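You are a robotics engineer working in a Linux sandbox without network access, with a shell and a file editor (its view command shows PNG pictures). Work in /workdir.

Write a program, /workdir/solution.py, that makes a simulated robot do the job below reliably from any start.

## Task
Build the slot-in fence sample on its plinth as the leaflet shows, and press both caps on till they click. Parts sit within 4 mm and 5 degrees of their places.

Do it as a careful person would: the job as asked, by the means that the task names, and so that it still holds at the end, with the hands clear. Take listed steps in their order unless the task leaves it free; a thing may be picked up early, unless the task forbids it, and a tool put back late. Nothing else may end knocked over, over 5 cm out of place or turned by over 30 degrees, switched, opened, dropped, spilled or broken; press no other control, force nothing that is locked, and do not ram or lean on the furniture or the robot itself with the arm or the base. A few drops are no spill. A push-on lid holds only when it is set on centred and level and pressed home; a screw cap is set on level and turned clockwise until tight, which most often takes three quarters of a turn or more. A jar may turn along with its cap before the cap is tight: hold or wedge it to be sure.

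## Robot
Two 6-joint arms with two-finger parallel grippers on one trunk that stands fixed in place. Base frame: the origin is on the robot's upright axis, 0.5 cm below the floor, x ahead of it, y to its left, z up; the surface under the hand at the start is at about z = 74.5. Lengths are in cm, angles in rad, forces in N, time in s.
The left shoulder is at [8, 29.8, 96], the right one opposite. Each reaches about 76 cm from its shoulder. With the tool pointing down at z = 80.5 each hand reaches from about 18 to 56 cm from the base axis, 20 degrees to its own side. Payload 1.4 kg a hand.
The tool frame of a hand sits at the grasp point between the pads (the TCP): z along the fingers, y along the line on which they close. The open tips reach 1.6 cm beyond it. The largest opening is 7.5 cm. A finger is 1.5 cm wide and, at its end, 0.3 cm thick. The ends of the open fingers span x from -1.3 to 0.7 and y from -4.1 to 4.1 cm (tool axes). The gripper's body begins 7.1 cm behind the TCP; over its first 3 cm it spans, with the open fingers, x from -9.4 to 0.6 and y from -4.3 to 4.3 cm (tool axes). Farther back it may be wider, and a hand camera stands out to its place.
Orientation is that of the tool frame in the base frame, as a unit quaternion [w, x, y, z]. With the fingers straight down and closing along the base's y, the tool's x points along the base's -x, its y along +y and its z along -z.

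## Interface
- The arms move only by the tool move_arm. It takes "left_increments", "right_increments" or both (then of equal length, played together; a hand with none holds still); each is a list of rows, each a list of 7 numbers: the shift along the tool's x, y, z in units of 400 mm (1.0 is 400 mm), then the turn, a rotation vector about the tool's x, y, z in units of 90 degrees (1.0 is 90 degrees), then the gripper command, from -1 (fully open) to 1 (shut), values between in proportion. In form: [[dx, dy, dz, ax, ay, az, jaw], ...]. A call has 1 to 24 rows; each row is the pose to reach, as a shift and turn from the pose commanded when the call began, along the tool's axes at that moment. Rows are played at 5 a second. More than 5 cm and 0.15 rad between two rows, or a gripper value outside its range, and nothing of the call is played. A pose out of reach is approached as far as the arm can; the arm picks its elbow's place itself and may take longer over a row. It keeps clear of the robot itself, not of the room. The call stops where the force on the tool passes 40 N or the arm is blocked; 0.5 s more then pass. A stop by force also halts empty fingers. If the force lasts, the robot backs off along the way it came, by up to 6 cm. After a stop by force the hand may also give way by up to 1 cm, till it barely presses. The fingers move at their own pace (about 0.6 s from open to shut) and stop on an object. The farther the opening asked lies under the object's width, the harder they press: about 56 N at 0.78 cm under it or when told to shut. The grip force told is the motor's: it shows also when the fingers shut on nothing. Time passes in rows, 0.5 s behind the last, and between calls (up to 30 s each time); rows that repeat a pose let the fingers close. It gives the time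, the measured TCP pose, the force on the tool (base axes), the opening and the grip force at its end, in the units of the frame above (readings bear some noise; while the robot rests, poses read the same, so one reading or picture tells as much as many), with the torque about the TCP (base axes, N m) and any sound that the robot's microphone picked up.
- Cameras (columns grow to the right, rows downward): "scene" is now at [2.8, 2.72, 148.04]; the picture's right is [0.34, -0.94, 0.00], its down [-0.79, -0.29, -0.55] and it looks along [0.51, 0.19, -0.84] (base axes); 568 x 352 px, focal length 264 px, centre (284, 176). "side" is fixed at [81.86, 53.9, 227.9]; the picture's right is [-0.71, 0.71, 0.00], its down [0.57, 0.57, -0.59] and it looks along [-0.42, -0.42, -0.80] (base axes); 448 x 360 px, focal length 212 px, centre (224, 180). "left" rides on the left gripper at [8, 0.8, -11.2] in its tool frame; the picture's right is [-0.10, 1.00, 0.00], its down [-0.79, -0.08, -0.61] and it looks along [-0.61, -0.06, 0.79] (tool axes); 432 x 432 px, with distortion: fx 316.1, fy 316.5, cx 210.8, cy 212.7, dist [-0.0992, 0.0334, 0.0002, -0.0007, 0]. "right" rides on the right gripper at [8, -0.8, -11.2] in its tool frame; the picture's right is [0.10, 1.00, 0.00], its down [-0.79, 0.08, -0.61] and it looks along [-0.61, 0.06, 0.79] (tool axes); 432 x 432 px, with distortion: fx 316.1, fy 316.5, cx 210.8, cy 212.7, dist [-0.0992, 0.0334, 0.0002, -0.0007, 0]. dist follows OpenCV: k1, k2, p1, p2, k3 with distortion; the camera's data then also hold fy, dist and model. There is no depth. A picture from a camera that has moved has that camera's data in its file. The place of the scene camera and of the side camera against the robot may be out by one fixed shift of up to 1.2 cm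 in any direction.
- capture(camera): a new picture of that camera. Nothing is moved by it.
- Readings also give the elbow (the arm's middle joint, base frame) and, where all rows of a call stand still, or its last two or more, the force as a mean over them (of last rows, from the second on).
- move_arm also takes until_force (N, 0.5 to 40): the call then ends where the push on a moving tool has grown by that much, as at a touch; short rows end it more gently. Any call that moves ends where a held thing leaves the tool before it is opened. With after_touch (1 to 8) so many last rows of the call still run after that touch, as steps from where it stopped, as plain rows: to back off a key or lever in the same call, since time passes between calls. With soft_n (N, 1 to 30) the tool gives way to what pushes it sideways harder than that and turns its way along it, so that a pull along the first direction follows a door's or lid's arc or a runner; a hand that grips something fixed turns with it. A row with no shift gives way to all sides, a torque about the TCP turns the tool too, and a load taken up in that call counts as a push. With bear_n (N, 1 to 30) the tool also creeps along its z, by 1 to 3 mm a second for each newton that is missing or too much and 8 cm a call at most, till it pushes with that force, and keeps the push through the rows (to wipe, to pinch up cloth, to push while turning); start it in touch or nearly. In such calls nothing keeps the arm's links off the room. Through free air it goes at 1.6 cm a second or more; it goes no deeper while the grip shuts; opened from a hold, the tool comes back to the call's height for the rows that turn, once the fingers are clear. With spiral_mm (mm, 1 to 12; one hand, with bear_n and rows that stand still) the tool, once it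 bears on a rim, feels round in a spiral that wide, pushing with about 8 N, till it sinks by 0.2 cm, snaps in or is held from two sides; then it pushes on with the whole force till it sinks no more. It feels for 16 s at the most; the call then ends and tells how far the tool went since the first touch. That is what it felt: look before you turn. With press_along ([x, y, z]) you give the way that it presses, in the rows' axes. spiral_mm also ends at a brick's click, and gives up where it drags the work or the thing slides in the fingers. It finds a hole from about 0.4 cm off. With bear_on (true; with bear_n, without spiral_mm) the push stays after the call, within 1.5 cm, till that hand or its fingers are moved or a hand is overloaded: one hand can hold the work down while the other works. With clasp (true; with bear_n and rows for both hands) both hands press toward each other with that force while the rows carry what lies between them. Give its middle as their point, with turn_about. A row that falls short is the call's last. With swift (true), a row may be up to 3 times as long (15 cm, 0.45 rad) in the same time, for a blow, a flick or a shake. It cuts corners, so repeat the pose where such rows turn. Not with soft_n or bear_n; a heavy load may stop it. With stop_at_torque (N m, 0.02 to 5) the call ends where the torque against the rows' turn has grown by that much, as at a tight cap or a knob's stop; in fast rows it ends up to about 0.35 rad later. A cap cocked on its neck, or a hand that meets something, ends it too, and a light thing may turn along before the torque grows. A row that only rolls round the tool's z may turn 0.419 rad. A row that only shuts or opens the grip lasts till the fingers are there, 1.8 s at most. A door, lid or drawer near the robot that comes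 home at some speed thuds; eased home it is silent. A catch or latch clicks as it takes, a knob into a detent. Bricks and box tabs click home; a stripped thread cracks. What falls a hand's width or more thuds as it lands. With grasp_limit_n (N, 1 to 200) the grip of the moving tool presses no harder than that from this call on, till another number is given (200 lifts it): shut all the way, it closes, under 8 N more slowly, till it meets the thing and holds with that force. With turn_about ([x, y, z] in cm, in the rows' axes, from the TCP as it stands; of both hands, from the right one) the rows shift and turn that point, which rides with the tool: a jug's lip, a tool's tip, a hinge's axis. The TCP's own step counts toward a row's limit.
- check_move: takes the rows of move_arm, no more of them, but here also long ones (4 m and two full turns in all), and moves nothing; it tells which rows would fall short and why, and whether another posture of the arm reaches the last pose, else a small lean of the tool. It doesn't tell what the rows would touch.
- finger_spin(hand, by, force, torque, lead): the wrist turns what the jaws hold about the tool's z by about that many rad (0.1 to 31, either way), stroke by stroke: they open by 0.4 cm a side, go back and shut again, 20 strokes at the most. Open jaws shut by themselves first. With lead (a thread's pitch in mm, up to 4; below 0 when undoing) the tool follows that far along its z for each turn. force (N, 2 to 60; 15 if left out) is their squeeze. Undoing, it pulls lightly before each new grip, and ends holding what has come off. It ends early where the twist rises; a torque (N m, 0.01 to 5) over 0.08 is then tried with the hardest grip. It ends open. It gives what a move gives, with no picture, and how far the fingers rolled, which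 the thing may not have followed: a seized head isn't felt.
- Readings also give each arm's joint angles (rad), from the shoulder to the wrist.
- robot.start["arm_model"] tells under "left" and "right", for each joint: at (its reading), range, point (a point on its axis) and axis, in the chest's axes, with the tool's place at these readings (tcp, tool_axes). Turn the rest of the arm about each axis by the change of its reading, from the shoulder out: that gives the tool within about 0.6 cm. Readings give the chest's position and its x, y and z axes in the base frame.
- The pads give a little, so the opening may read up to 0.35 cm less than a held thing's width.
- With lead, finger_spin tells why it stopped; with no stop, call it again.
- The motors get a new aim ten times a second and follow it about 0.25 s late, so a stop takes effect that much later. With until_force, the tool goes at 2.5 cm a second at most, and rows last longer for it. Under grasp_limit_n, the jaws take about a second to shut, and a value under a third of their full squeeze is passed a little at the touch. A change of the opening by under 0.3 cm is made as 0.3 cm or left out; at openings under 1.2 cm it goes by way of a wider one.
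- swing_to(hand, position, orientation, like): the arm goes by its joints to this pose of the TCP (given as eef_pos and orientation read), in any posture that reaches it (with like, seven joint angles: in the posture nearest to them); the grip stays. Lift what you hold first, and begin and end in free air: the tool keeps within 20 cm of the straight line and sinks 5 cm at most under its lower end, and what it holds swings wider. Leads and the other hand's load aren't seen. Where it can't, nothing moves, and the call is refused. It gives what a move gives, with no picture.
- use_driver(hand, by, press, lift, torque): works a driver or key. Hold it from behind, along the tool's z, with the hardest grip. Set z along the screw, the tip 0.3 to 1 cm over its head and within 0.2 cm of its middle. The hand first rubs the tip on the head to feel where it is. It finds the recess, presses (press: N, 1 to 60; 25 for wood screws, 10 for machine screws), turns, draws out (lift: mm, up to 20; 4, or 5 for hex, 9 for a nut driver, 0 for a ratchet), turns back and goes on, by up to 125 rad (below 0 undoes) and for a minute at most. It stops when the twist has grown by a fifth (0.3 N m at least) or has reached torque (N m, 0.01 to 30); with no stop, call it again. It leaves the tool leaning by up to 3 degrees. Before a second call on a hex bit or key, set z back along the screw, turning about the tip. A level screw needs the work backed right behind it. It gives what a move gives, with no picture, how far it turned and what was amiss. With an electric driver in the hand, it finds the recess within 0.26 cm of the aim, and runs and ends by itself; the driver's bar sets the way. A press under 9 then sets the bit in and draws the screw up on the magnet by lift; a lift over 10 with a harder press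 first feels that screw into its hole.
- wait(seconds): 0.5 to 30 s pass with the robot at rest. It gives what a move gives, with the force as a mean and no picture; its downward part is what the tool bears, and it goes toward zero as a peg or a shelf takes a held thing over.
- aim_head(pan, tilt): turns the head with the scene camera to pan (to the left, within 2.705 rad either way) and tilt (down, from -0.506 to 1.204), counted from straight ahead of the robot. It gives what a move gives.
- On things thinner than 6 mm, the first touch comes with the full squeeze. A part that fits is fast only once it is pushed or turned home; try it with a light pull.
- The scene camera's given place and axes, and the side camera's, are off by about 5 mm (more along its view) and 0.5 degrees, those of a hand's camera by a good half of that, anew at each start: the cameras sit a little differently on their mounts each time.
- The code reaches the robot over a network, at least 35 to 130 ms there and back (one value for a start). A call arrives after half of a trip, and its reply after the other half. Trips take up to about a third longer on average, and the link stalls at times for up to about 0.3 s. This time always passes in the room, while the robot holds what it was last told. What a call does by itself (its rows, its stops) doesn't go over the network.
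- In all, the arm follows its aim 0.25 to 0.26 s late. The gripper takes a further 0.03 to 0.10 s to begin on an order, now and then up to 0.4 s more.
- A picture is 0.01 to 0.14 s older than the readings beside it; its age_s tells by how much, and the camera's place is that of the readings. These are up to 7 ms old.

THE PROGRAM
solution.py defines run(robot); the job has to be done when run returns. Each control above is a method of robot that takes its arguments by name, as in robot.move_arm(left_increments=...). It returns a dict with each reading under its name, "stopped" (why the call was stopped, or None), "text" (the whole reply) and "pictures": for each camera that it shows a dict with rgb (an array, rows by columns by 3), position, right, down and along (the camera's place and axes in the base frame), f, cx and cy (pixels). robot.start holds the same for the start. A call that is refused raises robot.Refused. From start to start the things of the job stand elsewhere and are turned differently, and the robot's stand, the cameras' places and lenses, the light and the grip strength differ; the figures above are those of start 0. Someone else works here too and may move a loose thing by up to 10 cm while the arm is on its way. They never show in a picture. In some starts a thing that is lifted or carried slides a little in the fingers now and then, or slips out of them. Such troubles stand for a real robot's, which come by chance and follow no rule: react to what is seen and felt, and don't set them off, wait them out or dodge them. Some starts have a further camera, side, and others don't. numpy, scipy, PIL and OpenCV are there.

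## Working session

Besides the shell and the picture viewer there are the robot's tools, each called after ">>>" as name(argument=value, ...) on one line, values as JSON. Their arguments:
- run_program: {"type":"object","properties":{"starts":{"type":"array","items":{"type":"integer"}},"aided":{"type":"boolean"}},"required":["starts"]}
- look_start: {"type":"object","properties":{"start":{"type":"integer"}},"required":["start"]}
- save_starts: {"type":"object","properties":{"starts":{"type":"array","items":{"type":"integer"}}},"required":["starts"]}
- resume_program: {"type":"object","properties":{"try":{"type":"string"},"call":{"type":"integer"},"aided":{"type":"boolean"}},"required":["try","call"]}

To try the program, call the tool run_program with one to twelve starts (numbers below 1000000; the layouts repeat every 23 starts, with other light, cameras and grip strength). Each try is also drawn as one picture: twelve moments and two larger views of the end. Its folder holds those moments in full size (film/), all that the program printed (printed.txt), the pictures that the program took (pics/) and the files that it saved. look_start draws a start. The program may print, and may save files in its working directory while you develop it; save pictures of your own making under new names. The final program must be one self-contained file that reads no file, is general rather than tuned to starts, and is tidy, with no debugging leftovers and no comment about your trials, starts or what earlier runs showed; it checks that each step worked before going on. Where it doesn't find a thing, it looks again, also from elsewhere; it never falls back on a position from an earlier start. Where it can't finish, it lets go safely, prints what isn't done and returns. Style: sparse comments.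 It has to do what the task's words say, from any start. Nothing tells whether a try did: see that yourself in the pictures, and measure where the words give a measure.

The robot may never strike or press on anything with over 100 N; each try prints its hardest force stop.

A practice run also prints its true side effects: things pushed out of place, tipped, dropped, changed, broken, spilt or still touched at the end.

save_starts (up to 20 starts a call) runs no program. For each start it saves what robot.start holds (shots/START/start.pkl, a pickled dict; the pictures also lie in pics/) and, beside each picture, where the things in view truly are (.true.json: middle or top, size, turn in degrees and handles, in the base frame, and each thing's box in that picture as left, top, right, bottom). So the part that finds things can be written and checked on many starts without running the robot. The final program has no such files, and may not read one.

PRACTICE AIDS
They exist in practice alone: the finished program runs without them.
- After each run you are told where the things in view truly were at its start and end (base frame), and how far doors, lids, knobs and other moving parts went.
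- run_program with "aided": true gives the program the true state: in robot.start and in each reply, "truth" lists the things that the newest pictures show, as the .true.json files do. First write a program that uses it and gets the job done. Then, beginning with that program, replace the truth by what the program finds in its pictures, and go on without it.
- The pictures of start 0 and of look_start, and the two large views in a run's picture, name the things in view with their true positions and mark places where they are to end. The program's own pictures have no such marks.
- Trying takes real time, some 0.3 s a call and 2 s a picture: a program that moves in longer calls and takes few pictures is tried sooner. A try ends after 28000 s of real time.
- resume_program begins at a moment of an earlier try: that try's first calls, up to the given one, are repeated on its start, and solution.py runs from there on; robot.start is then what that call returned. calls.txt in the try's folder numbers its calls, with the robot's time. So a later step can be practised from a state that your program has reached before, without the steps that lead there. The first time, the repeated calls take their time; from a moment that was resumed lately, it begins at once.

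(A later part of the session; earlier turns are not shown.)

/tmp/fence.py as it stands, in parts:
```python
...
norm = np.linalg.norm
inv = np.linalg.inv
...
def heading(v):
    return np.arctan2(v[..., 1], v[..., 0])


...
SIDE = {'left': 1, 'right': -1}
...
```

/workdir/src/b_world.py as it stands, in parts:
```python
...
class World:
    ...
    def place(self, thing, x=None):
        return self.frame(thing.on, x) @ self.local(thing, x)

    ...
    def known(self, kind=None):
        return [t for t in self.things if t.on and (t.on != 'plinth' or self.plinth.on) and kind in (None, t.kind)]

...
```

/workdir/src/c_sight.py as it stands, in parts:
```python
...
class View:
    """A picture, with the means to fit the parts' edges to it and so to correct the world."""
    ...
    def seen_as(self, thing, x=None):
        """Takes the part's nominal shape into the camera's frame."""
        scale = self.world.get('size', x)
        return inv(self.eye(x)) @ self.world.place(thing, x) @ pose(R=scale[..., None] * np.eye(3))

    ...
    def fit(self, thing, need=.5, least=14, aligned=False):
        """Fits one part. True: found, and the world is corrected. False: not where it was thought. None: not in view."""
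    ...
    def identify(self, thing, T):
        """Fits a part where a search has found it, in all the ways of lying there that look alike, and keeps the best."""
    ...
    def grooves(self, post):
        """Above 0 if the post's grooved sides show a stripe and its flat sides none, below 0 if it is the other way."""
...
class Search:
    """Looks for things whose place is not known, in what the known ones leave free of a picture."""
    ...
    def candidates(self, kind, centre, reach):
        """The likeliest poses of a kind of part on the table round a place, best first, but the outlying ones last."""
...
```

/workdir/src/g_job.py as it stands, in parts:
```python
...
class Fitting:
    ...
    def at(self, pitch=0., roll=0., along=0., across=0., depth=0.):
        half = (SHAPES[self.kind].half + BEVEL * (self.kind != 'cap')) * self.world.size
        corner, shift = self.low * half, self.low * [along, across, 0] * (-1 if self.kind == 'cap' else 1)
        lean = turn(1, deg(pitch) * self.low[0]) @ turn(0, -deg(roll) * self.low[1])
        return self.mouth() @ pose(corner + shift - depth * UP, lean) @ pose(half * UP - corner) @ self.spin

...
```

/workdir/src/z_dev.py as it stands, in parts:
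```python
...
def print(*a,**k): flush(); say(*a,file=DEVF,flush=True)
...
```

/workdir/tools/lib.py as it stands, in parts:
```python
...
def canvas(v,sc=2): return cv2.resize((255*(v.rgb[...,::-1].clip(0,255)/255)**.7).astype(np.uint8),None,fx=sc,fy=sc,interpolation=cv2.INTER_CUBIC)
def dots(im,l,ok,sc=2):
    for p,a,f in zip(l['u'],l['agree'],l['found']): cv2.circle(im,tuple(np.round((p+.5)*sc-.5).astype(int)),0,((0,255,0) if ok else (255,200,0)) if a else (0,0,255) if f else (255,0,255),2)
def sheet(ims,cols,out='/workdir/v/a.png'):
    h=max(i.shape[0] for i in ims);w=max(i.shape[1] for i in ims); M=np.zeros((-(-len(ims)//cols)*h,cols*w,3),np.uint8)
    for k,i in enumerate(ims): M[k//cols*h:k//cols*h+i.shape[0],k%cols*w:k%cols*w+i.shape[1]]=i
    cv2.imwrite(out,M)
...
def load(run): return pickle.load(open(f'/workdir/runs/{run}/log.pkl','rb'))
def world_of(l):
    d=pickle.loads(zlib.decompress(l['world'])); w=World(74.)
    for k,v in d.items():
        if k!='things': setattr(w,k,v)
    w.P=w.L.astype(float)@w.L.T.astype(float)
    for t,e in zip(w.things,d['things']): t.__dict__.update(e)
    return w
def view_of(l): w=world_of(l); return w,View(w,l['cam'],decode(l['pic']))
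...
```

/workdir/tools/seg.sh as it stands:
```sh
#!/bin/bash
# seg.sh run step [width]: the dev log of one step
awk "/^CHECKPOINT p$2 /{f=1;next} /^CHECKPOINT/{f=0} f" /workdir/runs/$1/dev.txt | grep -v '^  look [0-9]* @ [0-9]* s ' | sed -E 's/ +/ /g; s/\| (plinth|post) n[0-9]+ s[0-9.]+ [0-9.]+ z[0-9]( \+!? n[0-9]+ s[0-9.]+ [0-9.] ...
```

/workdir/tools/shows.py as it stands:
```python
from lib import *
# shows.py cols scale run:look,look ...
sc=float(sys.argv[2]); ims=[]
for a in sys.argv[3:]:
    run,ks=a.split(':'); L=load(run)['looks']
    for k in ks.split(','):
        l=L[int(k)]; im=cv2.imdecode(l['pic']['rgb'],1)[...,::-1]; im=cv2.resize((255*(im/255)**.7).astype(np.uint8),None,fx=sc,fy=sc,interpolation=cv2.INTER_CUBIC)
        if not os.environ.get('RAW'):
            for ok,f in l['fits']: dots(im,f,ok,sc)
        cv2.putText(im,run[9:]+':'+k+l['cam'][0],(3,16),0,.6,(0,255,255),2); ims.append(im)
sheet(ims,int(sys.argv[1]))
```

>>> run_program(starts=[16,17,18,19,20,21,22,10,11,14], aided=true)

```text
start 16: the program ran to its end; ended at 1098 s after 497 calls; force stops 0; side effects: none; picture: runs/027_start16/film.png
truly, at the start (base frame, cm): fence plinth middle [58.5, 7.9, 76.4], turned -85.0 degrees; grooved post middle [73.3, 33.1, 85.2], turned -114.0 degrees; grooved post middle [70.0, -21.2, 85.2], turned -54.0 degrees; fence rail middle [47.9, 41.9, 74.5], turned -87.0 degrees; larch slat middle [31.5, -12.7, 75.1], turned -82.0 degrees; larch slat middle [36.1, 40.2, 75.1], turned -55.0 degrees; larch slat middle [54.7, -22.2, 75.1], turned -87.0 degrees; teal slat middle [55.1, 42.4, 75.1], turned -81.0 degrees; larch slat middle [64.2, 40.9, 75.1], turned -98.0 degrees; fence rail middle [48.0, -21.9, 74.5], turned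 -85.0 degrees; pyramid cap middle [39.9, 15.1, 74.7], turned -126.0 degrees; pyramid cap middle [42.3, 5.0, 74.7], turned -87.0 degrees
truly, at the end (base frame, cm): fence plinth middle [58.5, 7.9, 76.4], turned -85.0 degrees; grooved post middle [57.5, 19.1, 87.9], turned -85.0 degrees; grooved post middle [59.5, -3.3, 87.9], turned -85.0 degrees; fence rail middle [58.5, 7.8, 97.5], turned -85.0 degrees; larch slat middle [58.5, 7.9, 82.8], turned -85.0 degrees; larch slat middle [58.5, 7.8, 85.8], turned 95.0 degrees; larch slat middle [58.5, 7.8, 88.9], turned 95.0 degrees; teal slat middle [58.5, 7.8, 92.0], turned 95.0 degrees; larch slat middle [58.5, 7.8, 95.0], turned -85.0 degrees; fence rail middle [58.5, 8.0, 80.3], turned -85.0 degrees; pyramid cap middle [57.5, 19.1, 99.9], turned -174.0 degrees; pyramid cap middle [59.5, -3.3, 99.9], turned 5.0 degrees
T8: rail did not go in
done 11 calls 497 looks 137 real 1152

start 17: the program ran to its end; ended at 1153 s after 517 calls; force stops 0; side effects: none; picture: runs/027_start17/film.png
truly, at the start (base frame, cm): fence plinth middle [60.8, 7.6, 76.7], turned -91.0 degrees; grooved post middle [68.2, 38.1, 85.2], turned -113.0 degrees; grooved post middle [61.3, -17.3, 85.2], turned -103.0 degrees; fence rail middle [49.7, 38.0, 74.9], turned -82.0 degrees; larch slat middle [43.8, -10.9, 75.5], turned -87.0 degrees; larch slat middle [40.2, 42.6, 75.5], turned -108.0 degrees; larch slat middle [49.9, -11.8, 75.5], turned -88.0 degrees; teal slat middle [55.5, 40.9, 75.5], turned -91.0 degrees; larch slat middle [60.7, 35.7, 75.5], turned -94.0 degrees; fence rail middle [37.8, -12.5, 74.9], turned -93.0 degrees; pyramid cap middle [43.0, 20.2, 75.1], turned -60.0 degrees; pyramid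 cap middle [49.4, 12.6, 75.1], turned -85.0 degrees
truly, at the end (base frame, cm): fence plinth middle [60.8, 7.6, 76.7], turned -91.0 degrees; grooved post middle [61.0, 18.4, 87.8], turned -92.0 degrees; grooved post middle [60.5, -3.2, 87.8], turned -93.0 degrees; fence rail middle [60.8, 7.6, 97.0], turned -92.0 degrees; larch slat middle [60.8, 7.5, 82.9], turned 89.0 degrees; larch slat middle [60.8, 7.5, 88.7], turned -92.0 degrees; larch slat middle [60.8, 7.5, 85.8], turned 88.0 degrees; teal slat middle [60.8, 7.6, 91.7], turned 88.0 degrees; larch slat middle [60.8, 7.6, 94.6], turned 88.0 degrees; fence rail middle [60.8, 7.7, 80.5], turned -92.0 degrees; pyramid cap middle [60.5, -3.2, 99.3], turned -4.0 degrees; pyramid cap middle [61.0, 18.4, 99.3], turned 87.0 degrees
T10: a straight move is out of reach
T10: cap did not go in
done 11 calls 517 looks 144 real 1212

start 18: the program ran to its end; ended at 989 s after 447 calls; force stops 0; side effects: none; picture: runs/027_start18/film.png
truly, at the start (base frame, cm): fence plinth middle [54.1, 16.9, 76.7], turned -83.0 degrees; grooved post middle [65.7, 46.4, 84.6], turned -98.0 degrees; grooved post middle [65.9, -6.7, 84.6], turned -101.0 degrees; fence rail middle [41.5, 44.3, 74.9], turned -89.0 degrees; larch slat middle [41.8, -17.9, 75.5], turned -109.0 degrees; larch slat middle [24.5, 39.3, 75.5], turned -98.0 degrees; larch slat middle [58.2, -13.7, 75.5], turned -75.0 degrees; teal slat middle [48.0, 45.4, 75.5], turned -74.0 degrees; larch slat middle [58.6, 49.4, 75.5], turned -76.0 degrees; fence rail middle [51.7, -18.7, 74.9], turned -78.0 degrees; pyramid cap middle [38.9, 26.0, 75.1], turned -87.0 degrees; pyramid cap middle [44.0, 8.7, 75.1], turned -58.0 degrees
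truly, at the end (base frame, cm): fence plinth middle [54.1, 16.9, 76.7], turned -83.0 degrees; grooved post middle [52.8, 26.9, 87.1], turned -83.0 degrees; grooved post middle [55.3, 6.8, 87.1], turned -83.0 degrees; fence rail middle [54.0, 16.8, 95.7], turned 97.0 degrees; larch slat middle [54.0, 16.8, 82.4], turned 97.0 degrees; larch slat middle [54.0, 16.8, 85.2], turned 97.0 degrees; larch slat middle [54.0, 16.8, 88.0], turned 97.0 degrees; teal slat middle [54.0, 16.8, 90.7], turned -83.0 degrees; larch slat middle [54.0, 16.8, 93.5], turned 97.0 degrees; fence rail middle [54.0, 16.8, 80.2], turned -83.0 degrees; pyramid cap middle [52.8, 26.9, 97.9], turned 7.0 degrees; pyramid cap middle [55.3, 6.8, 97.9], turned -82.0 degrees
done 11 calls 447 looks 126 real 1006

start 19: the program ran to its end; ended at 935 s after 422 calls; force stops 0; side effects: none; picture: runs/027_start19/film.png
truly, at the start (base frame, cm): fence plinth middle [50.8, 25.0, 76.3], turned -70.0 degrees; grooved post middle [58.4, 53.1, 84.9], turned -73.0 degrees; grooved post middle [61.6, 2.1, 84.9], turned -64.0 degrees; fence rail middle [33.5, 52.0, 74.4], turned -78.0 degrees; larch slat middle [35.7, -6.5, 75.0], turned -67.0 degrees; larch slat middle [27.1, 47.9, 75.0], turned -78.0 degrees; larch slat middle [44.5, -9.7, 75.0], turned -74.0 degrees; teal slat middle [39.5, 53.2, 75.0], turned -69.0 degrees; larch slat middle [45.0, 57.4, 75.0], turned -75.0 degrees; fence rail middle [51.6, -11.5, 74.4], turned -82.0 degrees; pyramid cap middle [35.4, 26.5, 74.6], turned -98.0 degrees; pyramid cap middle [41.8, 12.6, 74.6], turned -61.0 degrees
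truly, at the end (base frame, cm): fence plinth middle [50.8, 25.0, 76.3], turned -70.0 degrees; grooved post middle [47.1, 35.4, 87.6], turned -70.0 degrees; grooved post middle [54.5, 14.6, 87.6], turned -70.0 degrees; fence rail middle [50.8, 25.0, 97.0], turned -70.0 degrees; larch slat middle [50.8, 24.9, 82.5], turned -70.0 degrees; larch slat middle [50.8, 25.0, 88.5], turned -70.0 degrees; larch slat middle [50.8, 25.0, 85.5], turned -70.0 degrees; teal slat middle [50.8, 25.0, 91.6], turned 110.0 degrees; larch slat middle [50.8, 24.9, 94.6], turned 110.0 degrees; fence rail middle [50.8, 24.9, 80.1], turned -70.0 degrees; pyramid cap middle [47.1, 35.4, 99.3], turned -161.0 degrees; pyramid cap middle [54.5, 14.6, 99.3], turned 20.0 degrees
done 11 calls 422 looks 123 real 907

start 20: the program ran to its end; ended at 1121 s after 495 calls; force stops 0; side effects: none; picture: runs/027_start20/film.png
truly, at the start (base frame, cm): fence plinth middle [53.2, 24.0, 76.1], turned -81.0 degrees; grooved post middle [57.3, 47.8, 84.6], turned -83.0 degrees; grooved post middle [70.9, 3.1, 84.6], turned -79.0 degrees; fence rail middle [27.2, 48.2, 74.3], turned -87.0 degrees; larch slat middle [38.1, -6.7, 74.9], turned -96.0 degrees; larch slat middle [32.5, 50.1, 74.9], turned -78.0 degrees; larch slat middle [63.0, -8.5, 74.9], turned -89.0 degrees; teal slat middle [44.7, 56.4, 74.9], turned -79.0 degrees; larch slat middle [49.0, 56.6, 74.9], turned -76.0 degrees; fence rail middle [52.9, -7.1, 74.3], turned -74.0 degrees; pyramid cap middle [34.3, 26.0, 74.5], turned -82.0 degrees; pyramid cap middle [36.9, 16.9, 74.5], turned -73.0 degrees
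truly, at the end (base frame, cm): fence plinth middle [52.7, 23.9, 76.1], turned -83.0 degrees; grooved post middle [51.3, 34.7, 87.3], turned -83.0 degrees; grooved post middle [54.0, 13.1, 87.3], turned -83.0 degrees; fence rail middle [52.6, 23.9, 96.5], turned 97.0 degrees; larch slat middle [52.6, 24.0, 82.3], turned -83.0 degrees; larch slat middle [52.6, 24.0, 85.3], turned 97.0 degrees; larch slat middle [52.6, 23.9, 94.1], turned 97.0 degrees; teal slat middle [52.6, 23.8, 91.2], turned 97.0 degrees; larch slat middle [52.6, 23.8, 88.2], turned -83.0 degrees; fence rail middle [52.6, 23.9, 79.9], turned -83.0 degrees; pyramid cap middle [51.3, 34.7, 98.8], turned 6.0 degrees; pyramid cap middle [54.0, 13.1, 98.8], turned -83.0 degrees
T4: larch is not where it was
T5: larch is not where it was
T5: larch is not where it was
done 11 calls 495 looks 141 real 1164

start 21: the program ran to its end; ended at 1061 s after 480 calls; force stops 0; side effects: none; picture: runs/027_start21/film.png
truly, at the start (base frame, cm): fence plinth middle [53.1, 16.0, 75.6], turned -89.0 degrees; grooved post middle [64.2, 42.6, 83.7], turned -60.0 degrees; grooved post middle [72.5, -11.8, 83.7], turned -70.0 degrees; fence rail middle [45.3, 48.6, 73.9], turned -91.0 degrees; larch slat middle [35.8, -11.6, 74.5], turned -94.0 degrees; larch slat middle [36.3, 44.8, 74.5], turned -116.0 degrees; larch slat middle [60.9, -16.4, 74.5], turned -49.0 degrees; teal slat middle [53.1, 45.8, 74.5], turned -84.0 degrees; larch slat middle [57.9, 47.0, 74.5], turned -86.0 degrees; fence rail middle [48.0, -21.2, 73.9], turned -91.0 degrees; pyramid cap middle [37.9, 18.9, 74.1], turned -89.0 degrees; pyramid cap middle [42.1, 6.0, 74.1], turned -112.0 degrees; fence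 sample leaflet middle [72.9, 15.8, 86.1], turned -88.0 degrees
truly, at the end (base frame, cm): fence plinth middle [54.7, 9.6, 75.6], turned -89.0 degrees; grooved post middle [54.6, 19.9, 86.2], turned -90.0 degrees; grooved post middle [54.9, -0.8, 86.2], turned -89.0 degrees; fence rail middle [54.7, 9.6, 95.0], turned 91.0 degrees; larch slat middle [54.7, 9.5, 81.5], turned -89.0 degrees; larch slat middle [54.7, 9.5, 84.3], turned 91.0 degrees; larch slat middle [54.7, 9.7, 87.1], turned -89.0 degrees; teal slat middle [54.7, 9.6, 89.9], turned -89.0 degrees; larch slat middle [54.7, 9.6, 92.7], turned 91.0 degrees; fence rail middle [54.7, 9.7, 79.3], turned -89.0 degrees; pyramid cap middle [54.6, 19.9, 97.2], turned 0.0 degrees; pyramid cap middle [54.9, -0.8, 97.2], turned -180.0 degrees
T0: post is not made out over its place
T9: left arm fell short
done 11 calls 480 looks 138 real 1073

start 22: the program ran to its end; ended at 1030 s after 468 calls; force stops 0; side effects: none; picture: runs/027_start22/film.png
truly, at the start (base frame, cm): fence plinth middle [57.2, 12.8, 77.3], turned -83.0 degrees; grooved post middle [72.0, 40.4, 86.2], turned -64.0 degrees; grooved post middle [64.2, -20.1, 86.2], turned -59.0 degrees; fence rail middle [54.2, 43.6, 75.4], turned -81.0 degrees; larch slat middle [44.8, -25.2, 76.0], turned -97.0 degrees; larch slat middle [33.3, 39.2, 76.0], turned -79.0 degrees; larch slat middle [54.0, -21.9, 76.0], turned -105.0 degrees; teal slat middle [64.3, 44.1, 76.0], turned -86.0 degrees; larch slat middle [59.7, 42.8, 76.0], turned -90.0 degrees; fence rail middle [38.3, -15.5, 75.4], turned -94.0 degrees; pyramid cap middle [43.1, 15.9, 75.6], turned -89.0 degrees; pyramid cap middle [41.1, 7.7, 75.6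], turned -54.0 degrees
truly, at the end (base frame, cm): fence plinth middle [57.2, 12.8, 77.3], turned -83.0 degrees; grooved post middle [55.7, 24.0, 89.0], turned -83.0 degrees; grooved post middle [58.6, 1.5, 89.0], turned -83.0 degrees; fence rail middle [57.2, 12.6, 98.7], turned 97.0 degrees; larch slat middle [57.2, 12.6, 86.9], turned 97.0 degrees; larch slat middle [57.2, 12.6, 83.8], turned -83.0 degrees; larch slat middle [57.2, 12.7, 90.0], turned -83.0 degrees; teal slat middle [57.2, 12.6, 93.1], turned -83.0 degrees; larch slat middle [57.2, 12.6, 96.2], turned -83.0 degrees; fence rail middle [57.1, 12.6, 81.3], turned -83.0 degrees; pyramid cap middle [55.7, 24.0, 101.1], turned 7.0 degrees; pyramid cap middle [58.6, 1.5, 101.1], turned -82.0 degrees
done 11 calls 468 looks 134 real 1056

start 10: the program ran to its end; ended at 1191 s after 522 calls; force stops 0; side effects: none; picture: runs/027_start10/film.png
truly, at the start (base frame, cm): fence plinth middle [52.5, 21.3, 76.3], turned -79.0 degrees; grooved post middle [61.7, 50.0, 85.5], turned -49.0 degrees; grooved post middle [62.4, -0.2, 85.5], turned -39.0 degrees; fence rail middle [37.9, 54.8, 74.4], turned -97.0 degrees; larch slat middle [36.4, -5.5, 75.0], turned -92.0 degrees; larch slat middle [26.3, 47.4, 75.0], turned -71.0 degrees; larch slat middle [57.6, -12.2, 75.0], turned -67.0 degrees; teal slat middle [52.4, 56.7, 75.0], turned -79.0 degrees; larch slat middle [47.7, 55.5, 75.0], turned -78.0 degrees; fence rail middle [51.5, -10.6, 74.4], turned -76.0 degrees; pyramid cap middle [36.0, 25.1, 74.6], turned -107.0 degrees; pyramid cap middle [37.8, 14.6, 74.6], turned -80.0 degrees
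truly, at the end (base frame, cm): fence plinth middle [52.5, 21.3, 76.3], turned -79.0 degrees; grooved post middle [50.4, 32.8, 88.3], turned -79.0 degrees; grooved post middle [54.7, 9.8, 88.3], turned -80.0 degrees; fence rail middle [52.5, 21.5, 98.2], turned 101.0 degrees; larch slat middle [52.5, 21.3, 82.9], turned -79.0 degrees; larch slat middle [52.5, 21.4, 86.1], turned -79.0 degrees; larch slat middle [52.5, 21.4, 89.3], turned -79.0 degrees; teal slat middle [52.5, 21.5, 92.5], turned -79.0 degrees; larch slat middle [52.5, 21.5, 95.7], turned -79.0 degrees; fence rail middle [52.5, 21.2, 80.4], turned -79.0 degrees; pyramid cap middle [50.4, 32.8, 100.7], turned -169.0 degrees; pyramid cap middle [54.7, 9.8, 100.7], turned -80.0 degrees
T6: teal is not where it was
T10: cap did not go in
T10: cap did not go in
done 11 calls 522 looks 146 real 1248

start 11: the program ran to its end; ended at 1009 s after 462 calls; force stops 0; side effects: none; picture: runs/027_start11/film.png
truly, at the start (base frame, cm): fence plinth middle [56.1, 16.1, 76.8], turned -82.0 degrees; grooved post middle [64.6, 39.2, 85.8], turned -64.0 degrees; grooved post middle [67.9, -9.5, 85.8], turned -46.0 degrees; fence rail middle [43.7, 48.2, 74.9], turned -82.0 degrees; larch slat middle [45.5, -7.0, 75.5], turned -97.0 degrees; larch slat middle [34.6, 35.0, 75.5], turned -106.0 degrees; larch slat middle [57.8, -18.1, 75.5], turned -80.0 degrees; teal slat middle [50.1, 50.3, 75.5], turned -91.0 degrees; larch slat middle [56.7, 50.1, 75.5], turned -80.0 degrees; fence rail middle [53.7, -19.0, 74.9], turned -84.0 degrees; pyramid cap middle [39.7, 18.8, 75.1], turned -106.0 degrees; pyramid cap middle [43.9, 8.1, 75.1], turned -69.0 degrees
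truly, at the end (base frame, cm): fence plinth middle [56.1, 16.1, 76.8], turned -82.0 degrees; grooved post middle [54.5, 27.5, 88.6], turned -81.0 degrees; grooved post middle [57.8, 4.7, 88.6], turned -82.0 degrees; fence rail middle [56.1, 16.0, 98.4], turned 98.0 degrees; larch slat middle [56.1, 16.0, 83.3], turned -82.0 degrees; larch slat middle [56.1, 16.0, 86.5], turned -82.0 degrees; larch slat middle [56.1, 16.0, 89.6], turned -82.0 degrees; teal slat middle [56.1, 16.0, 92.8], turned 98.0 degrees; larch slat middle [56.1, 16.0, 95.9], turned 98.0 degrees; fence rail middle [56.1, 16.0, 80.8], turned -82.0 degrees; pyramid cap middle [54.5, 27.5, 100.8], turned -81.0 degrees; pyramid cap middle [57.8, 4.7, 100.8], turned 7.0 degrees
done 11 calls 462 looks 130 real 1026

start 14: the program ran to its end; ended at 1129 s after 508 calls; force stops 0; side effects: none; picture: runs/027_start14/film.png
truly, at the start (base frame, cm): fence plinth middle [57.9, 13.3, 77.2], turned -82.0 degrees; grooved post middle [66.5, 39.1, 86.0], turned -109.0 degrees; grooved post middle [62.9, -12.1, 86.0], turned -59.0 degrees; fence rail middle [45.4, 45.4, 75.2], turned -89.0 degrees; larch slat middle [38.0, -13.8, 75.9], turned -119.0 degrees; larch slat middle [38.2, 40.9, 75.9], turned -98.0 degrees; larch slat middle [54.6, -18.5, 75.9], turned -93.0 degrees; teal slat middle [53.1, 45.4, 75.9], turned -84.0 degrees; larch slat middle [59.0, 47.4, 75.9], turned -99.0 degrees; fence rail middle [49.3, -21.1, 75.2], turned -88.0 degrees; pyramid cap middle [45.8, 17.4, 75.5], turned -89.0 degrees; pyramid cap middle [43.1, 3.9, 75.5], turned -104.0 degrees
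truly, at the end (base frame, cm): fence plinth middle [57.9, 13.3, 77.2], turned -82.0 degrees; grooved post middle [59.6, 2.0, 88.8], turned -82.0 degrees; grooved post middle [56.3, 24.5, 88.8], turned 98.0 degrees; fence rail middle [58.0, 13.2, 98.5], turned -82.0 degrees; larch slat middle [58.0, 13.2, 83.6], turned 98.0 degrees; larch slat middle [58.0, 13.2, 86.7], turned -82.0 degrees; larch slat middle [58.0, 13.1, 89.8], turned -82.0 degrees; teal slat middle [58.0, 13.2, 92.9], turned -82.0 degrees; larch slat middle [58.0, 13.2, 96.0], turned 98.0 degrees; fence rail middle [58.0, 13.2, 81.1], turned -82.0 degrees; pyramid cap middle [56.3, 24.5, 100.9], turned -82.0 degrees; pyramid cap middle [59.6, 2.0, 100.9], turned -173.0 degrees
T0: post is not where it was thought
T0: post is not where it was thought
T7: larch is not where it was
T7: larch lies badly in hand
done 11 calls 508 looks 144 real 1182
```

```bash
cd /workdir/tools && ./seg.sh 027_start20 4 140 | head -40; echo ------; ./seg.sh 027_start20 5 140 | head -50
```

```text
 look 59 @ 191 l P | larch n120 s1.0 1.00 z0 + n22 s1.0 1.00 z0 | larch! n120 s1.0 0.17 z0
inspect larch off mm [-0.66 -0.35 0.04] deg [-0. 0. 0.04] 
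fetch larch [30.79 50.73 74.86] cost 1.72 left tip -0 [35.04 12.22 92.04]
 look 60 @ 193 l | larch n106 s6.9 1.00 z0 + n44 s10.7 1.00 z0
 look 61 @ 195 l | larch! n118 s10.8 0.17 z0
TROUBLE the larch is not where it was
GONE larch [30.71 50.76 74.86]
 seek larch [34.56 42.57 74.86] 0.81 table [-0. 0. 1.]
 look 63 @ 200 l P | larch n120 s1.0 1.00 z0 + n23 s1.0 1.00 z0 | larch! n120 s1.0 0.28 z0
inspect larch off mm [-0.76 0.55 0.01] deg [-0. 0. -0.08] 
fetch larch [34.43 42.66 74.86] cost 1.68 left tip -0 [31.05 12.36 85.41]
 look 64 @ 202 l P | larch n104 s6.3 0.98 z0 + n43 s10.4 0.97 z0
 look 65 @ 204 l P | larch n118 s10.2 0.93 z0 + n70 s6.0 0.95 z0
 took larch left off [0.08 0.05 0.04] opening 1.71 1.6800415313173953
 look 66 @ 212 r P P | larch n61 s6.2 0.93 z0 + n16 s7.4 0.94 z0
 look 67 @ 214 r P | larch n58 s4.5 0.98 z0
 took larch right off [0.11 0.07 0.05] opening 2.88 2.872970429294244
low [-1. -1. 0.] grip right [ 0.17 -0.98 -0. -0.39 0.6 0. ]
 look 68 @ 223 r | larch n48 s3.9 0.60 z0
 look 69 @ 225 l P P P | larch! n23 s3.3 0.28 z1 | larch! n24 s10.7 0.33 z0
 obs False 1.11 off mm [ 0.06 -1.63 -0.72] deg [-0.03 -0.08 1.06]
 look 70 @ 227 l P | larch n56 s8.4 0.52 z0 + n36 s12.6 1.00 z1
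 obs True 0.14 off mm [-1.82 -1.66 1.3 ] deg [-0.61 0.07 0.61]
 look 71 @ 229 l P | larch n50 s0.8 0.68 z1 + n32 s1.5 0.74 z2
 obs True 0.08 off mm [0.48 0.43 0.15] deg [-0.18 0.05 -0.02]
 start off mm [-0.26 -1. 1.31] deg [-0.22 0.04 0.11]
 entered 2.31 off mm [ 1.47 2.32 -24.76] deg [ 0.76 0.89 -0.01]
 look 72 @ 233 l P + n15 s3.6 0.87 z4
DEPTH larch 2.42 off mm [ -1.08 1.12 -26.08] deg [ 0.94 0.99 -0.35] true [53.2, 24.0, 97.4] y99.0 t1
down 1.23 off mm [0.34 0.62 0.08] deg [ 0.29 0.13 -0.12]
 look 73 @ 241 l P P P | larch n112 s2.4 0.92 z1
SEATED larch 0.6 off mm [-0. 0.28 -0.78] deg [-0.08 0.26 -0.01] TRUE [ 1. -0.2 -1.3] y0 t0 
------
 look 75 @ 245 r | larch n120 s1.0 1.00 z0 + n26 s1.0 0.96 z0 | larch n120 s1.0 1.00 z0 +! n24 s1.0 0.38 z1
inspect larch off mm [ 1.54 0.72 -0. ] deg [-0. -0. -0.27] 
fetch larch [62.99 -7.68 74.88] cost 5.24 left tip -26 [41.76 5.27 93.74]
 look 76 @ 249 l | larch! n78 s11.4 0.39 z1
TROUBLE the larch is not where it was
 look 78 @ 259 r P | larch n111 s1.0 1.00 z0 + n34 s1.0 0.90 z1 | larch n108 s1.0 0.51 z0 + n31 s1.0 0.67 z0
inspect larch off mm [-1.45 3.03 0.03] deg [ 0. 0.01 -0.15] 
fetch larch [63.29 -7.53 74.88] cost 5.07 left tip -26 [36.21 1.83 89.6 ]
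 look 79 @ 263 l | larch! n82 s11.5 0.51 z5
TROUBLE the larch is not where it was
 look 81 @ 272 l P P | larch n88 s1.0 0.63 z0 + n16 s1.0 0.88 z0 | larch n88 s1.0 0.61 z0 +! n17 s1.0 0.41 z0
inspect larch off mm [-0.67 -1.51 0.08] deg [ 0. -0.01 0.48] 
fetch larch [47.22 57.66 74.89] cost 1.94 left tip -0 [39.06 1.55 93.3 ]
 look 82 @ 274 l P | larch n62 s5.5 1.00 z0 + n12 s8.8 1.00 z0
 look 83 @ 276 l | larch n44 s7.1 0.95 z0 + n18 s4.2 0.94 z0
 took larch left off [-0.1 0.32 0.15] opening 1.71 1.6791984232020192
 look 84 @ 284 r | plinth! n166 s2.3 0.88 z33 P P | larch n59 s6.8 0.92 z1 + n16 s7.5 0.69 z0
 look 85 @ 286 r P3 P P | larch n58 s4.7 0.93 z1
 took larch right off [ 0.12 -0.01 0.05] opening 2.91 2.871528664528897
low [ 1. -1. 0.] grip right [-0.17 0.98 -0. 0.16 -0.66 -0. ]
 look 86 @ 295 r | larch n49 s4.0 0.55 z2
 look 87 @ 297 l P5 P P0 + n74 s1.1 0.97 z2 | larch n62 s2.9 0.96 z5 + n45 s5.3 0.93 z2
 obs True 0.14 off mm [1.02 4.74 1.31] deg [ 1.14 -0.48 -0.1 ]
 look 88 @ 299 l P | larch n85 s1.5 0.64 z9 + n38 s0.9 0.81 z1
 obs True 0.06 off mm [ 1.57 -0.57 -1.51] deg [-0.09 0.04 -0.12]
 start off mm [ 0.75 -3.28 -5.58] deg [-0.26 -0.24 0.09]
 entered 2.11 off mm [ -2.12 -1.57 -22.79] deg [-1.03 -0.9 -0.07]
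 look 89 @ 303 l P | larch n86 s2.7 0.71 z0 +! n16 s1.6 0.36 z1
DEPTH larch 2.12 off mm [ -1.6 -1.71 -22.93] deg [-1. -0.9 -0.14] true [52.8, 24.1, 97.6] y-83.0 t2
down 0.90 off mm [ 0.61 -1.69 -4.38] deg [-0.67 -0.74 0.24]
 look 90 @ 310 l P P P | larch n113 s2.3 0.89 z2
SEATED larch 0.6 off mm [-0.01 -0.33 -1.21] deg [ 0.36 0.09 -0.52] TRUE [ 1. -0.1 -1.9] y0 t0 
```

```bash
cd /workdir/tools && export OMP_NUM_THREADS=1 && python shows.py 3 .9 027_start20:69,70,75,76,79,81
```

```text
(no output)
```

View /workdir/v/a.png

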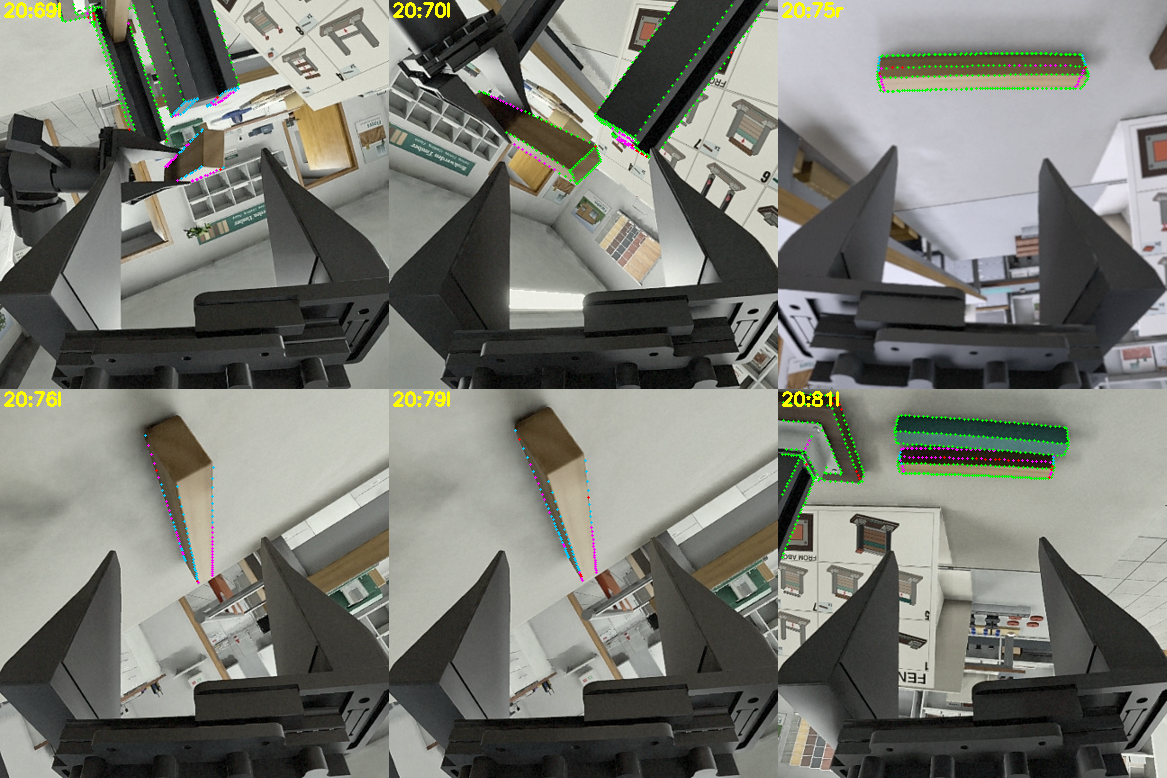

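```bash
cd /workdir/tools && export OMP_NUM_THREADS=1 && cat > c5.py <<'E'
from lib import *
L=load('027_start20')['looks']
for k,pts in ((69,[(215,150),(190,160)]),(70,[(585-389,165),(550-389,145),(510-389,115)]),(76,[(202,520-389),(205,560-389),(180,450-389),(180,520-389)]),(81,[(970-778,460-389),(970-778,470-389)])):
    w,v=view_of(L[k]); im=cv2.GaussianBlur(v.rgb,(0,0),1)
    for x,y in pts:
        c=im[int(y/.9),int(x/.9)]; r,g,b=np.log(c+12); print(k,c.round(),'r-b %.2f r-g %.2f like %.2f'%(r-b,r-g,v.like['larch'][int(y/.9),int(x/.9)]))
E
python c5.py; ./seg.sh 027_start14 0 140 | head -14;  ./seg.sh 027_start14 7 140 | head -30
```

```text
69 [72. 55. 38.] r-b 0.51 r-g 0.22 like 1.00
69 [48. 38. 26.] r-b 0.45 r-g 0.18 like 0.59
70 [75. 61. 43.] r-b 0.46 r-g 0.17 like 0.92
70 [45. 32. 18.] r-b 0.63 r-g 0.25 like 1.00
70 [9. 4. 4.] r-b 0.25 r-g 0.24 like 0.00
76 [165. 153. 135.] r-b 0.18 r-g 0.07 like 0.07
76 [172. 163. 146.] r-b 0.15 r-g 0.05 like 0.00
76 [52. 39. 23.] r-b 0.62 r-g 0.24 like 1.00
76 [66. 55. 42.] r-b 0.36 r-g 0.15 like 0.48
81 [16. 11.  7.] r-b 0.39 r-g 0.18 like 0.00
81 [141. 118.  88.] r-b 0.43 r-g 0.17 like 1.00
 look 17 @ 44 l + n222 s30.7 0.75 z12 +! n225 s31.3 0.73 z18 + n206 s31.2 0.82 z8 +! n212 s30.5 0.52 z52 + n211 s30.7 0.69 z14 +! n218 s31.3
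 seek post [62.78 39.07 85.96] 0.53 table [-0. -0. 1.]
TROUBLE the post is not where it was thought
 look 19 @ 49 l P + n217 s28.8 0.85 z5 +! n192 s28.1 0.51 z11 + n202 s28.6 0.64 z3 + n185 s29.0 0.73 z5 +! n196 s28.8 0.50 z8 +! n221 s28.1 
 seek post [60.91 37.7 85.96] 0.46 table [-0. -0. 1.]
TROUBLE the post is not where it was thought
 look 21 @ 54 r P + n183 s28.2 0.92 z14 +! n206 s27.7 0.52 z6 + n210 s27.7 0.90 z19 + n208 s28.2 0.96 z1 + n208 s28.2 0.95 z14 +! n199 s27.7
inspect post off mm [-2.58 1.23 -0.27] deg [ 0. -0.01 0.03] 1.7380451586842538
fetch post [ 62.5 -11.8 85.93] cost 2.09 right tip -0 [36.92 7.5 93.31]
 look 22 @ 56 r + n77 s8.9 0.96 z3
 look 23 @ 58 r + n64 s6.2 1.00 z3
 took post right off [-0.02 -0.01 0.08] opening 4.09 4.028110878010188
 look 24 @ 65 l P
 look 25 @ 67 l P
 look 98 @ 329 l | plinth! n31 s2.2 0.37 z5 | larch n120 s1.0 0.93 z0 + n27 s1.0 1.00 z1 | larch n120 s1.0 0.79 z0 +! n29 s1.0 0.48 z0
inspect larch off mm [-3.21 -1.43 -0.01] deg [ 0. -0. -0.11] 
fetch larch [57.41 48.48 75.62] cost 2.13 left tip -0 [34.69 3.18 88.36]
 look 99 @ 331 l P | larch n41 s5.3 0.98 z0 + n10 s8.0 0.90 z0
 look 100 @ 333 l | larch n43 s7.2 0.95 z0 + n15 s4.1 0.93 z1
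 took larch left off [0.03 0.24 0.35] opening 1.78 1.7475721728118234
 look 101 @ 341 r P P | larch! n86 s7.0 0.06 z5
TROUBLE the larch is not where it was
TROUBLE the larch lies badly in the hand
 look 104 @ 353 l P | larch n119 s1.0 1.00 z0 + n33 s1.0 1.00 z0 | larch! n117 s1.0 0.49 z0
inspect larch off mm [-18.01 4.06 0.06] deg [ 0.01 -0. 179.43] 
fetch larch [32.45 16.86 75.63] cost 1.85 right tip -0 [37.49 11.51 87.92]
 look 105 @ 357 r P | larch n110 s5.9 1.00 z0 + n37 s9.8 1.00 z1
 look 106 @ 359 r | larch n104 s9.2 0.92 z0 + n46 s5.7 0.85 z0
 took larch right off [-0.09 -0.15 -0.02] opening 1.78 1.7477742797267792
 look 107 @ 365 l P P | larch n63 s7.4 0.89 z4 + n17 s5.0 1.00 z1
 look 108 @ 367 l P | post! n38 s0.5 0.40 z0 | larch n63 s5.6 0.98 z0 + n15 s1.3 0.93 z0
 took larch left off [-0.14 0. 0.07] opening 3.02 2.988797436929226
low [1. 1. 0.] grip left [-0.17 0.99 0. 0.12 -0.7 -0. ]
 look 109 @ 375 l P | larch n61 s5.3 0.97 z2
 look 110 @ 377 r P P P | larch n46 s1.5 0.79 z9 + n46 s4.1 1.00 z5
 obs True 0.13 off mm [ 4.64 -0.61 1.41] deg [ 0.38 -0.52 -1.16]
 look 111 @ 380 r P P | larch n66 s1.0 1.00 z24 + n30 s0.7 0.94 z7
 obs True 0.05 off mm [-4.82 0.33 -1.47] deg [-0.25 0.69 0.53]
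 start off mm [0.55 0.71 1.08] deg [ 0.39 -0.56 -0.21]
 entered 1.88 off mm [ -1.51 -0.85 -20.73] deg [-0.93 0.98 -0.3 ]
 look 112 @ 384 r | post! n45 s1.3 0.38 z2
DEPTH larch 1.88 off mm [ -1.51 -0.85 -20.73] deg [-0.93 0.98 -0.3 ] true [57.9, 13.3, 100.1] y98.0 t2
down 0.95 off mm [ 0.59 -2.13 -3.3 ] deg [-0.55 0.42 -0.2 ]
 look 113 @ 391 l P P | larch n111 s2.3 0.96 z0
```

```bash
cd /workdir/tools && export OMP_NUM_THREADS=1 && python shows.py 3 .9 027_start14:17,19,101,110,111,112
```

```text
(no output)
```

View /workdir/v/a.png

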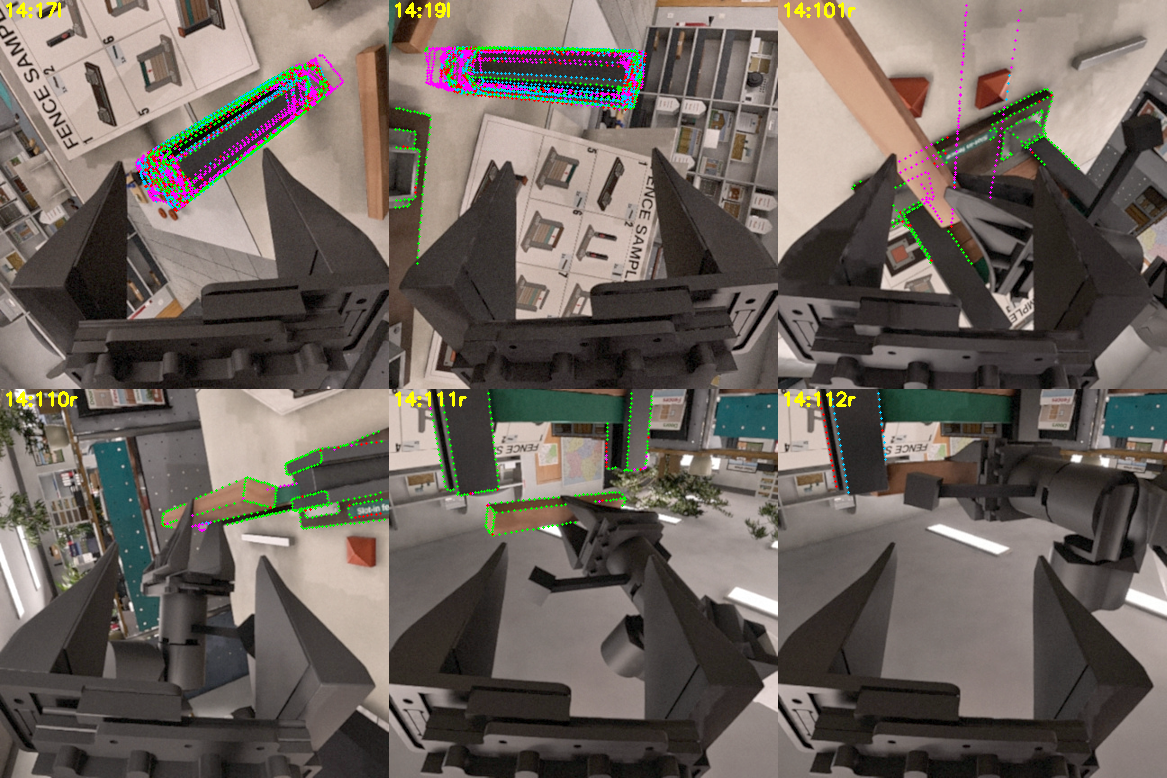

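```bash
cd /workdir/tools && export OMP_NUM_THREADS=1 && cat > p2.py <<'E'
from lib import *
l=load(sys.argv[1])['looks'][int(sys.argv[2])]
w,v=view_of(l)
for t in w.known('plinth')+[t for t in w.known('post') if t.on=='plinth']: print(v.fit(t,least=30))
c=[t for t in w.known('post') if t.on=='table']; p=min(c,key=lambda t:norm(v.seen_as(t)[:3,3]-[0,-5,28])); T=w.place(p); p.on=None
print([(t['centre'],t['yaw'],t['size']) for t in l['truth'] if 'post' in t['name']],T[:3,3],w.size*22.7,w.table)
ims=[]; _m=View.match
def m(s,thing,edges,*a):
    ok=_m(s,thing,edges,*a); P=w.place(thing)
    if ok is None: return
    print(ok,P[:3,3],'%.0f'%np.degrees(heading(P[:3,0])),'%.2f z%.1f g%.1f'%(s.last['support'],s.last['z'],s.grooves(thing)))
    im=canvas(s,1.3); dots(im,s.last,ok,1.3); ims.append(im[int(sys.argv[3]):int(sys.argv[4]),int(sys.argv[5]):int(sys.argv[6])])
    return ok
View.match=m
any(v.identify(p,g) for g in Search(v).candidates('post',T[:3,3],5)); sheet(ims,3)
E
python p2.py 027_start14 19 50 180 30 420
cat > h1.py <<'E'
from lib import *
rows=[]
for run in sorted(os.listdir('../runs')):
    if run[:3] not in sys.argv[1:]: continue
    prev={}
    for k,l in enumerate(load(run)['looks']):
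        w=world_of(l); cur={(i,t.on,t.at.tobytes()):(run,k,t.kind,abs(inv(t.at)[t.shape.half.argmax(),3]),w.x[t.slot].copy()) for i,t in enumerate(w.things) if t.on in SIDE}
        rows+=[v for key,v in prev.items() if key not in cur]; prev=cur
for kinds in (['rail'],['larch','teal'],['post'],['cap']):
    for lo,hi in ((0,1.2),(1.2,3),(3,5),(5,10)):
        r=np.array([a[4] for a in rows if a[2] in kinds and lo<=a[3]<hi])
        if len(r): print(kinds[0],lo,hi,len(r),'pivot rms %.1f max %.1f'%(np.degrees(np.sqrt((r[:,4]**2).mean())),np.degrees(abs(r[:,4]).max())),'shift max %.1f'%norm(r[:,:3],axis=1).max())
E
python h1.py 026 027
```

```text
True
[([66.5, 39.1, 86.0], -109.0, [4.1, 4.1, 23.4]), ([62.9, -12.1, 86.0], -59.0, [4.1, 4.1, 23.4])] [67.046 39.867 85.988] 23.59099486437424 74.25011796004881
True [63.411 38.459 85.969] -175 0.68 z2.0 g0.0
True [65.099 40.185 85.969] -151 0.61 z4.0 g0.0
True [64.653 39.25  85.961] -130 0.80 z4.3 g0.7
False [62.295 38.133 85.988] -102 0.42 z21.5 g0.6
False [62.295 38.133 85.988] -79 0.57 z9.1 g0.0
True [65.061 40.155 85.96 ] -60 0.68 z5.0 g0.0
True [65.049 39.424 85.962] -36 0.90 z4.6 g-0.1
True [65.563 39.472 85.952] -9 0.91 z5.8 g-0.0
rail 0 1.2 29 pivot rms 1.1 max 2.4 shift max 0.9
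rail 1.2 3 28 pivot rms 0.7 max 1.5 shift max 0.9
rail 3 5 24 pivot rms 0.9 max 2.6 shift max 0.7
rail 5 10 7 pivot rms 0.9 max 2.0 shift max 1.0
larch 0 1.2 69 pivot rms 0.9 max 2.9 shift max 0.8
larch 1.2 3 62 pivot rms 0.8 max 3.0 shift max 0.7
larch 3 5 47 pivot rms 1.0 max 3.3 shift max 0.6
larch 5 10 19 pivot rms 1.0 max 3.1 shift max 0.5
post 0 1.2 39 pivot rms 1.6 max 8.8 shift max 6.0
post 3 5 4 pivot rms 0.3 max 0.4 shift max 0.4
post 5 10 2 pivot rms 2.1 max 2.2 shift max 0.7
cap 0 1.2 50 pivot rms 1.0 max 4.1 shift max 0.5
cap 1.2 3 2 pivot rms 0.5 max 0.7 shift max 0.2
```

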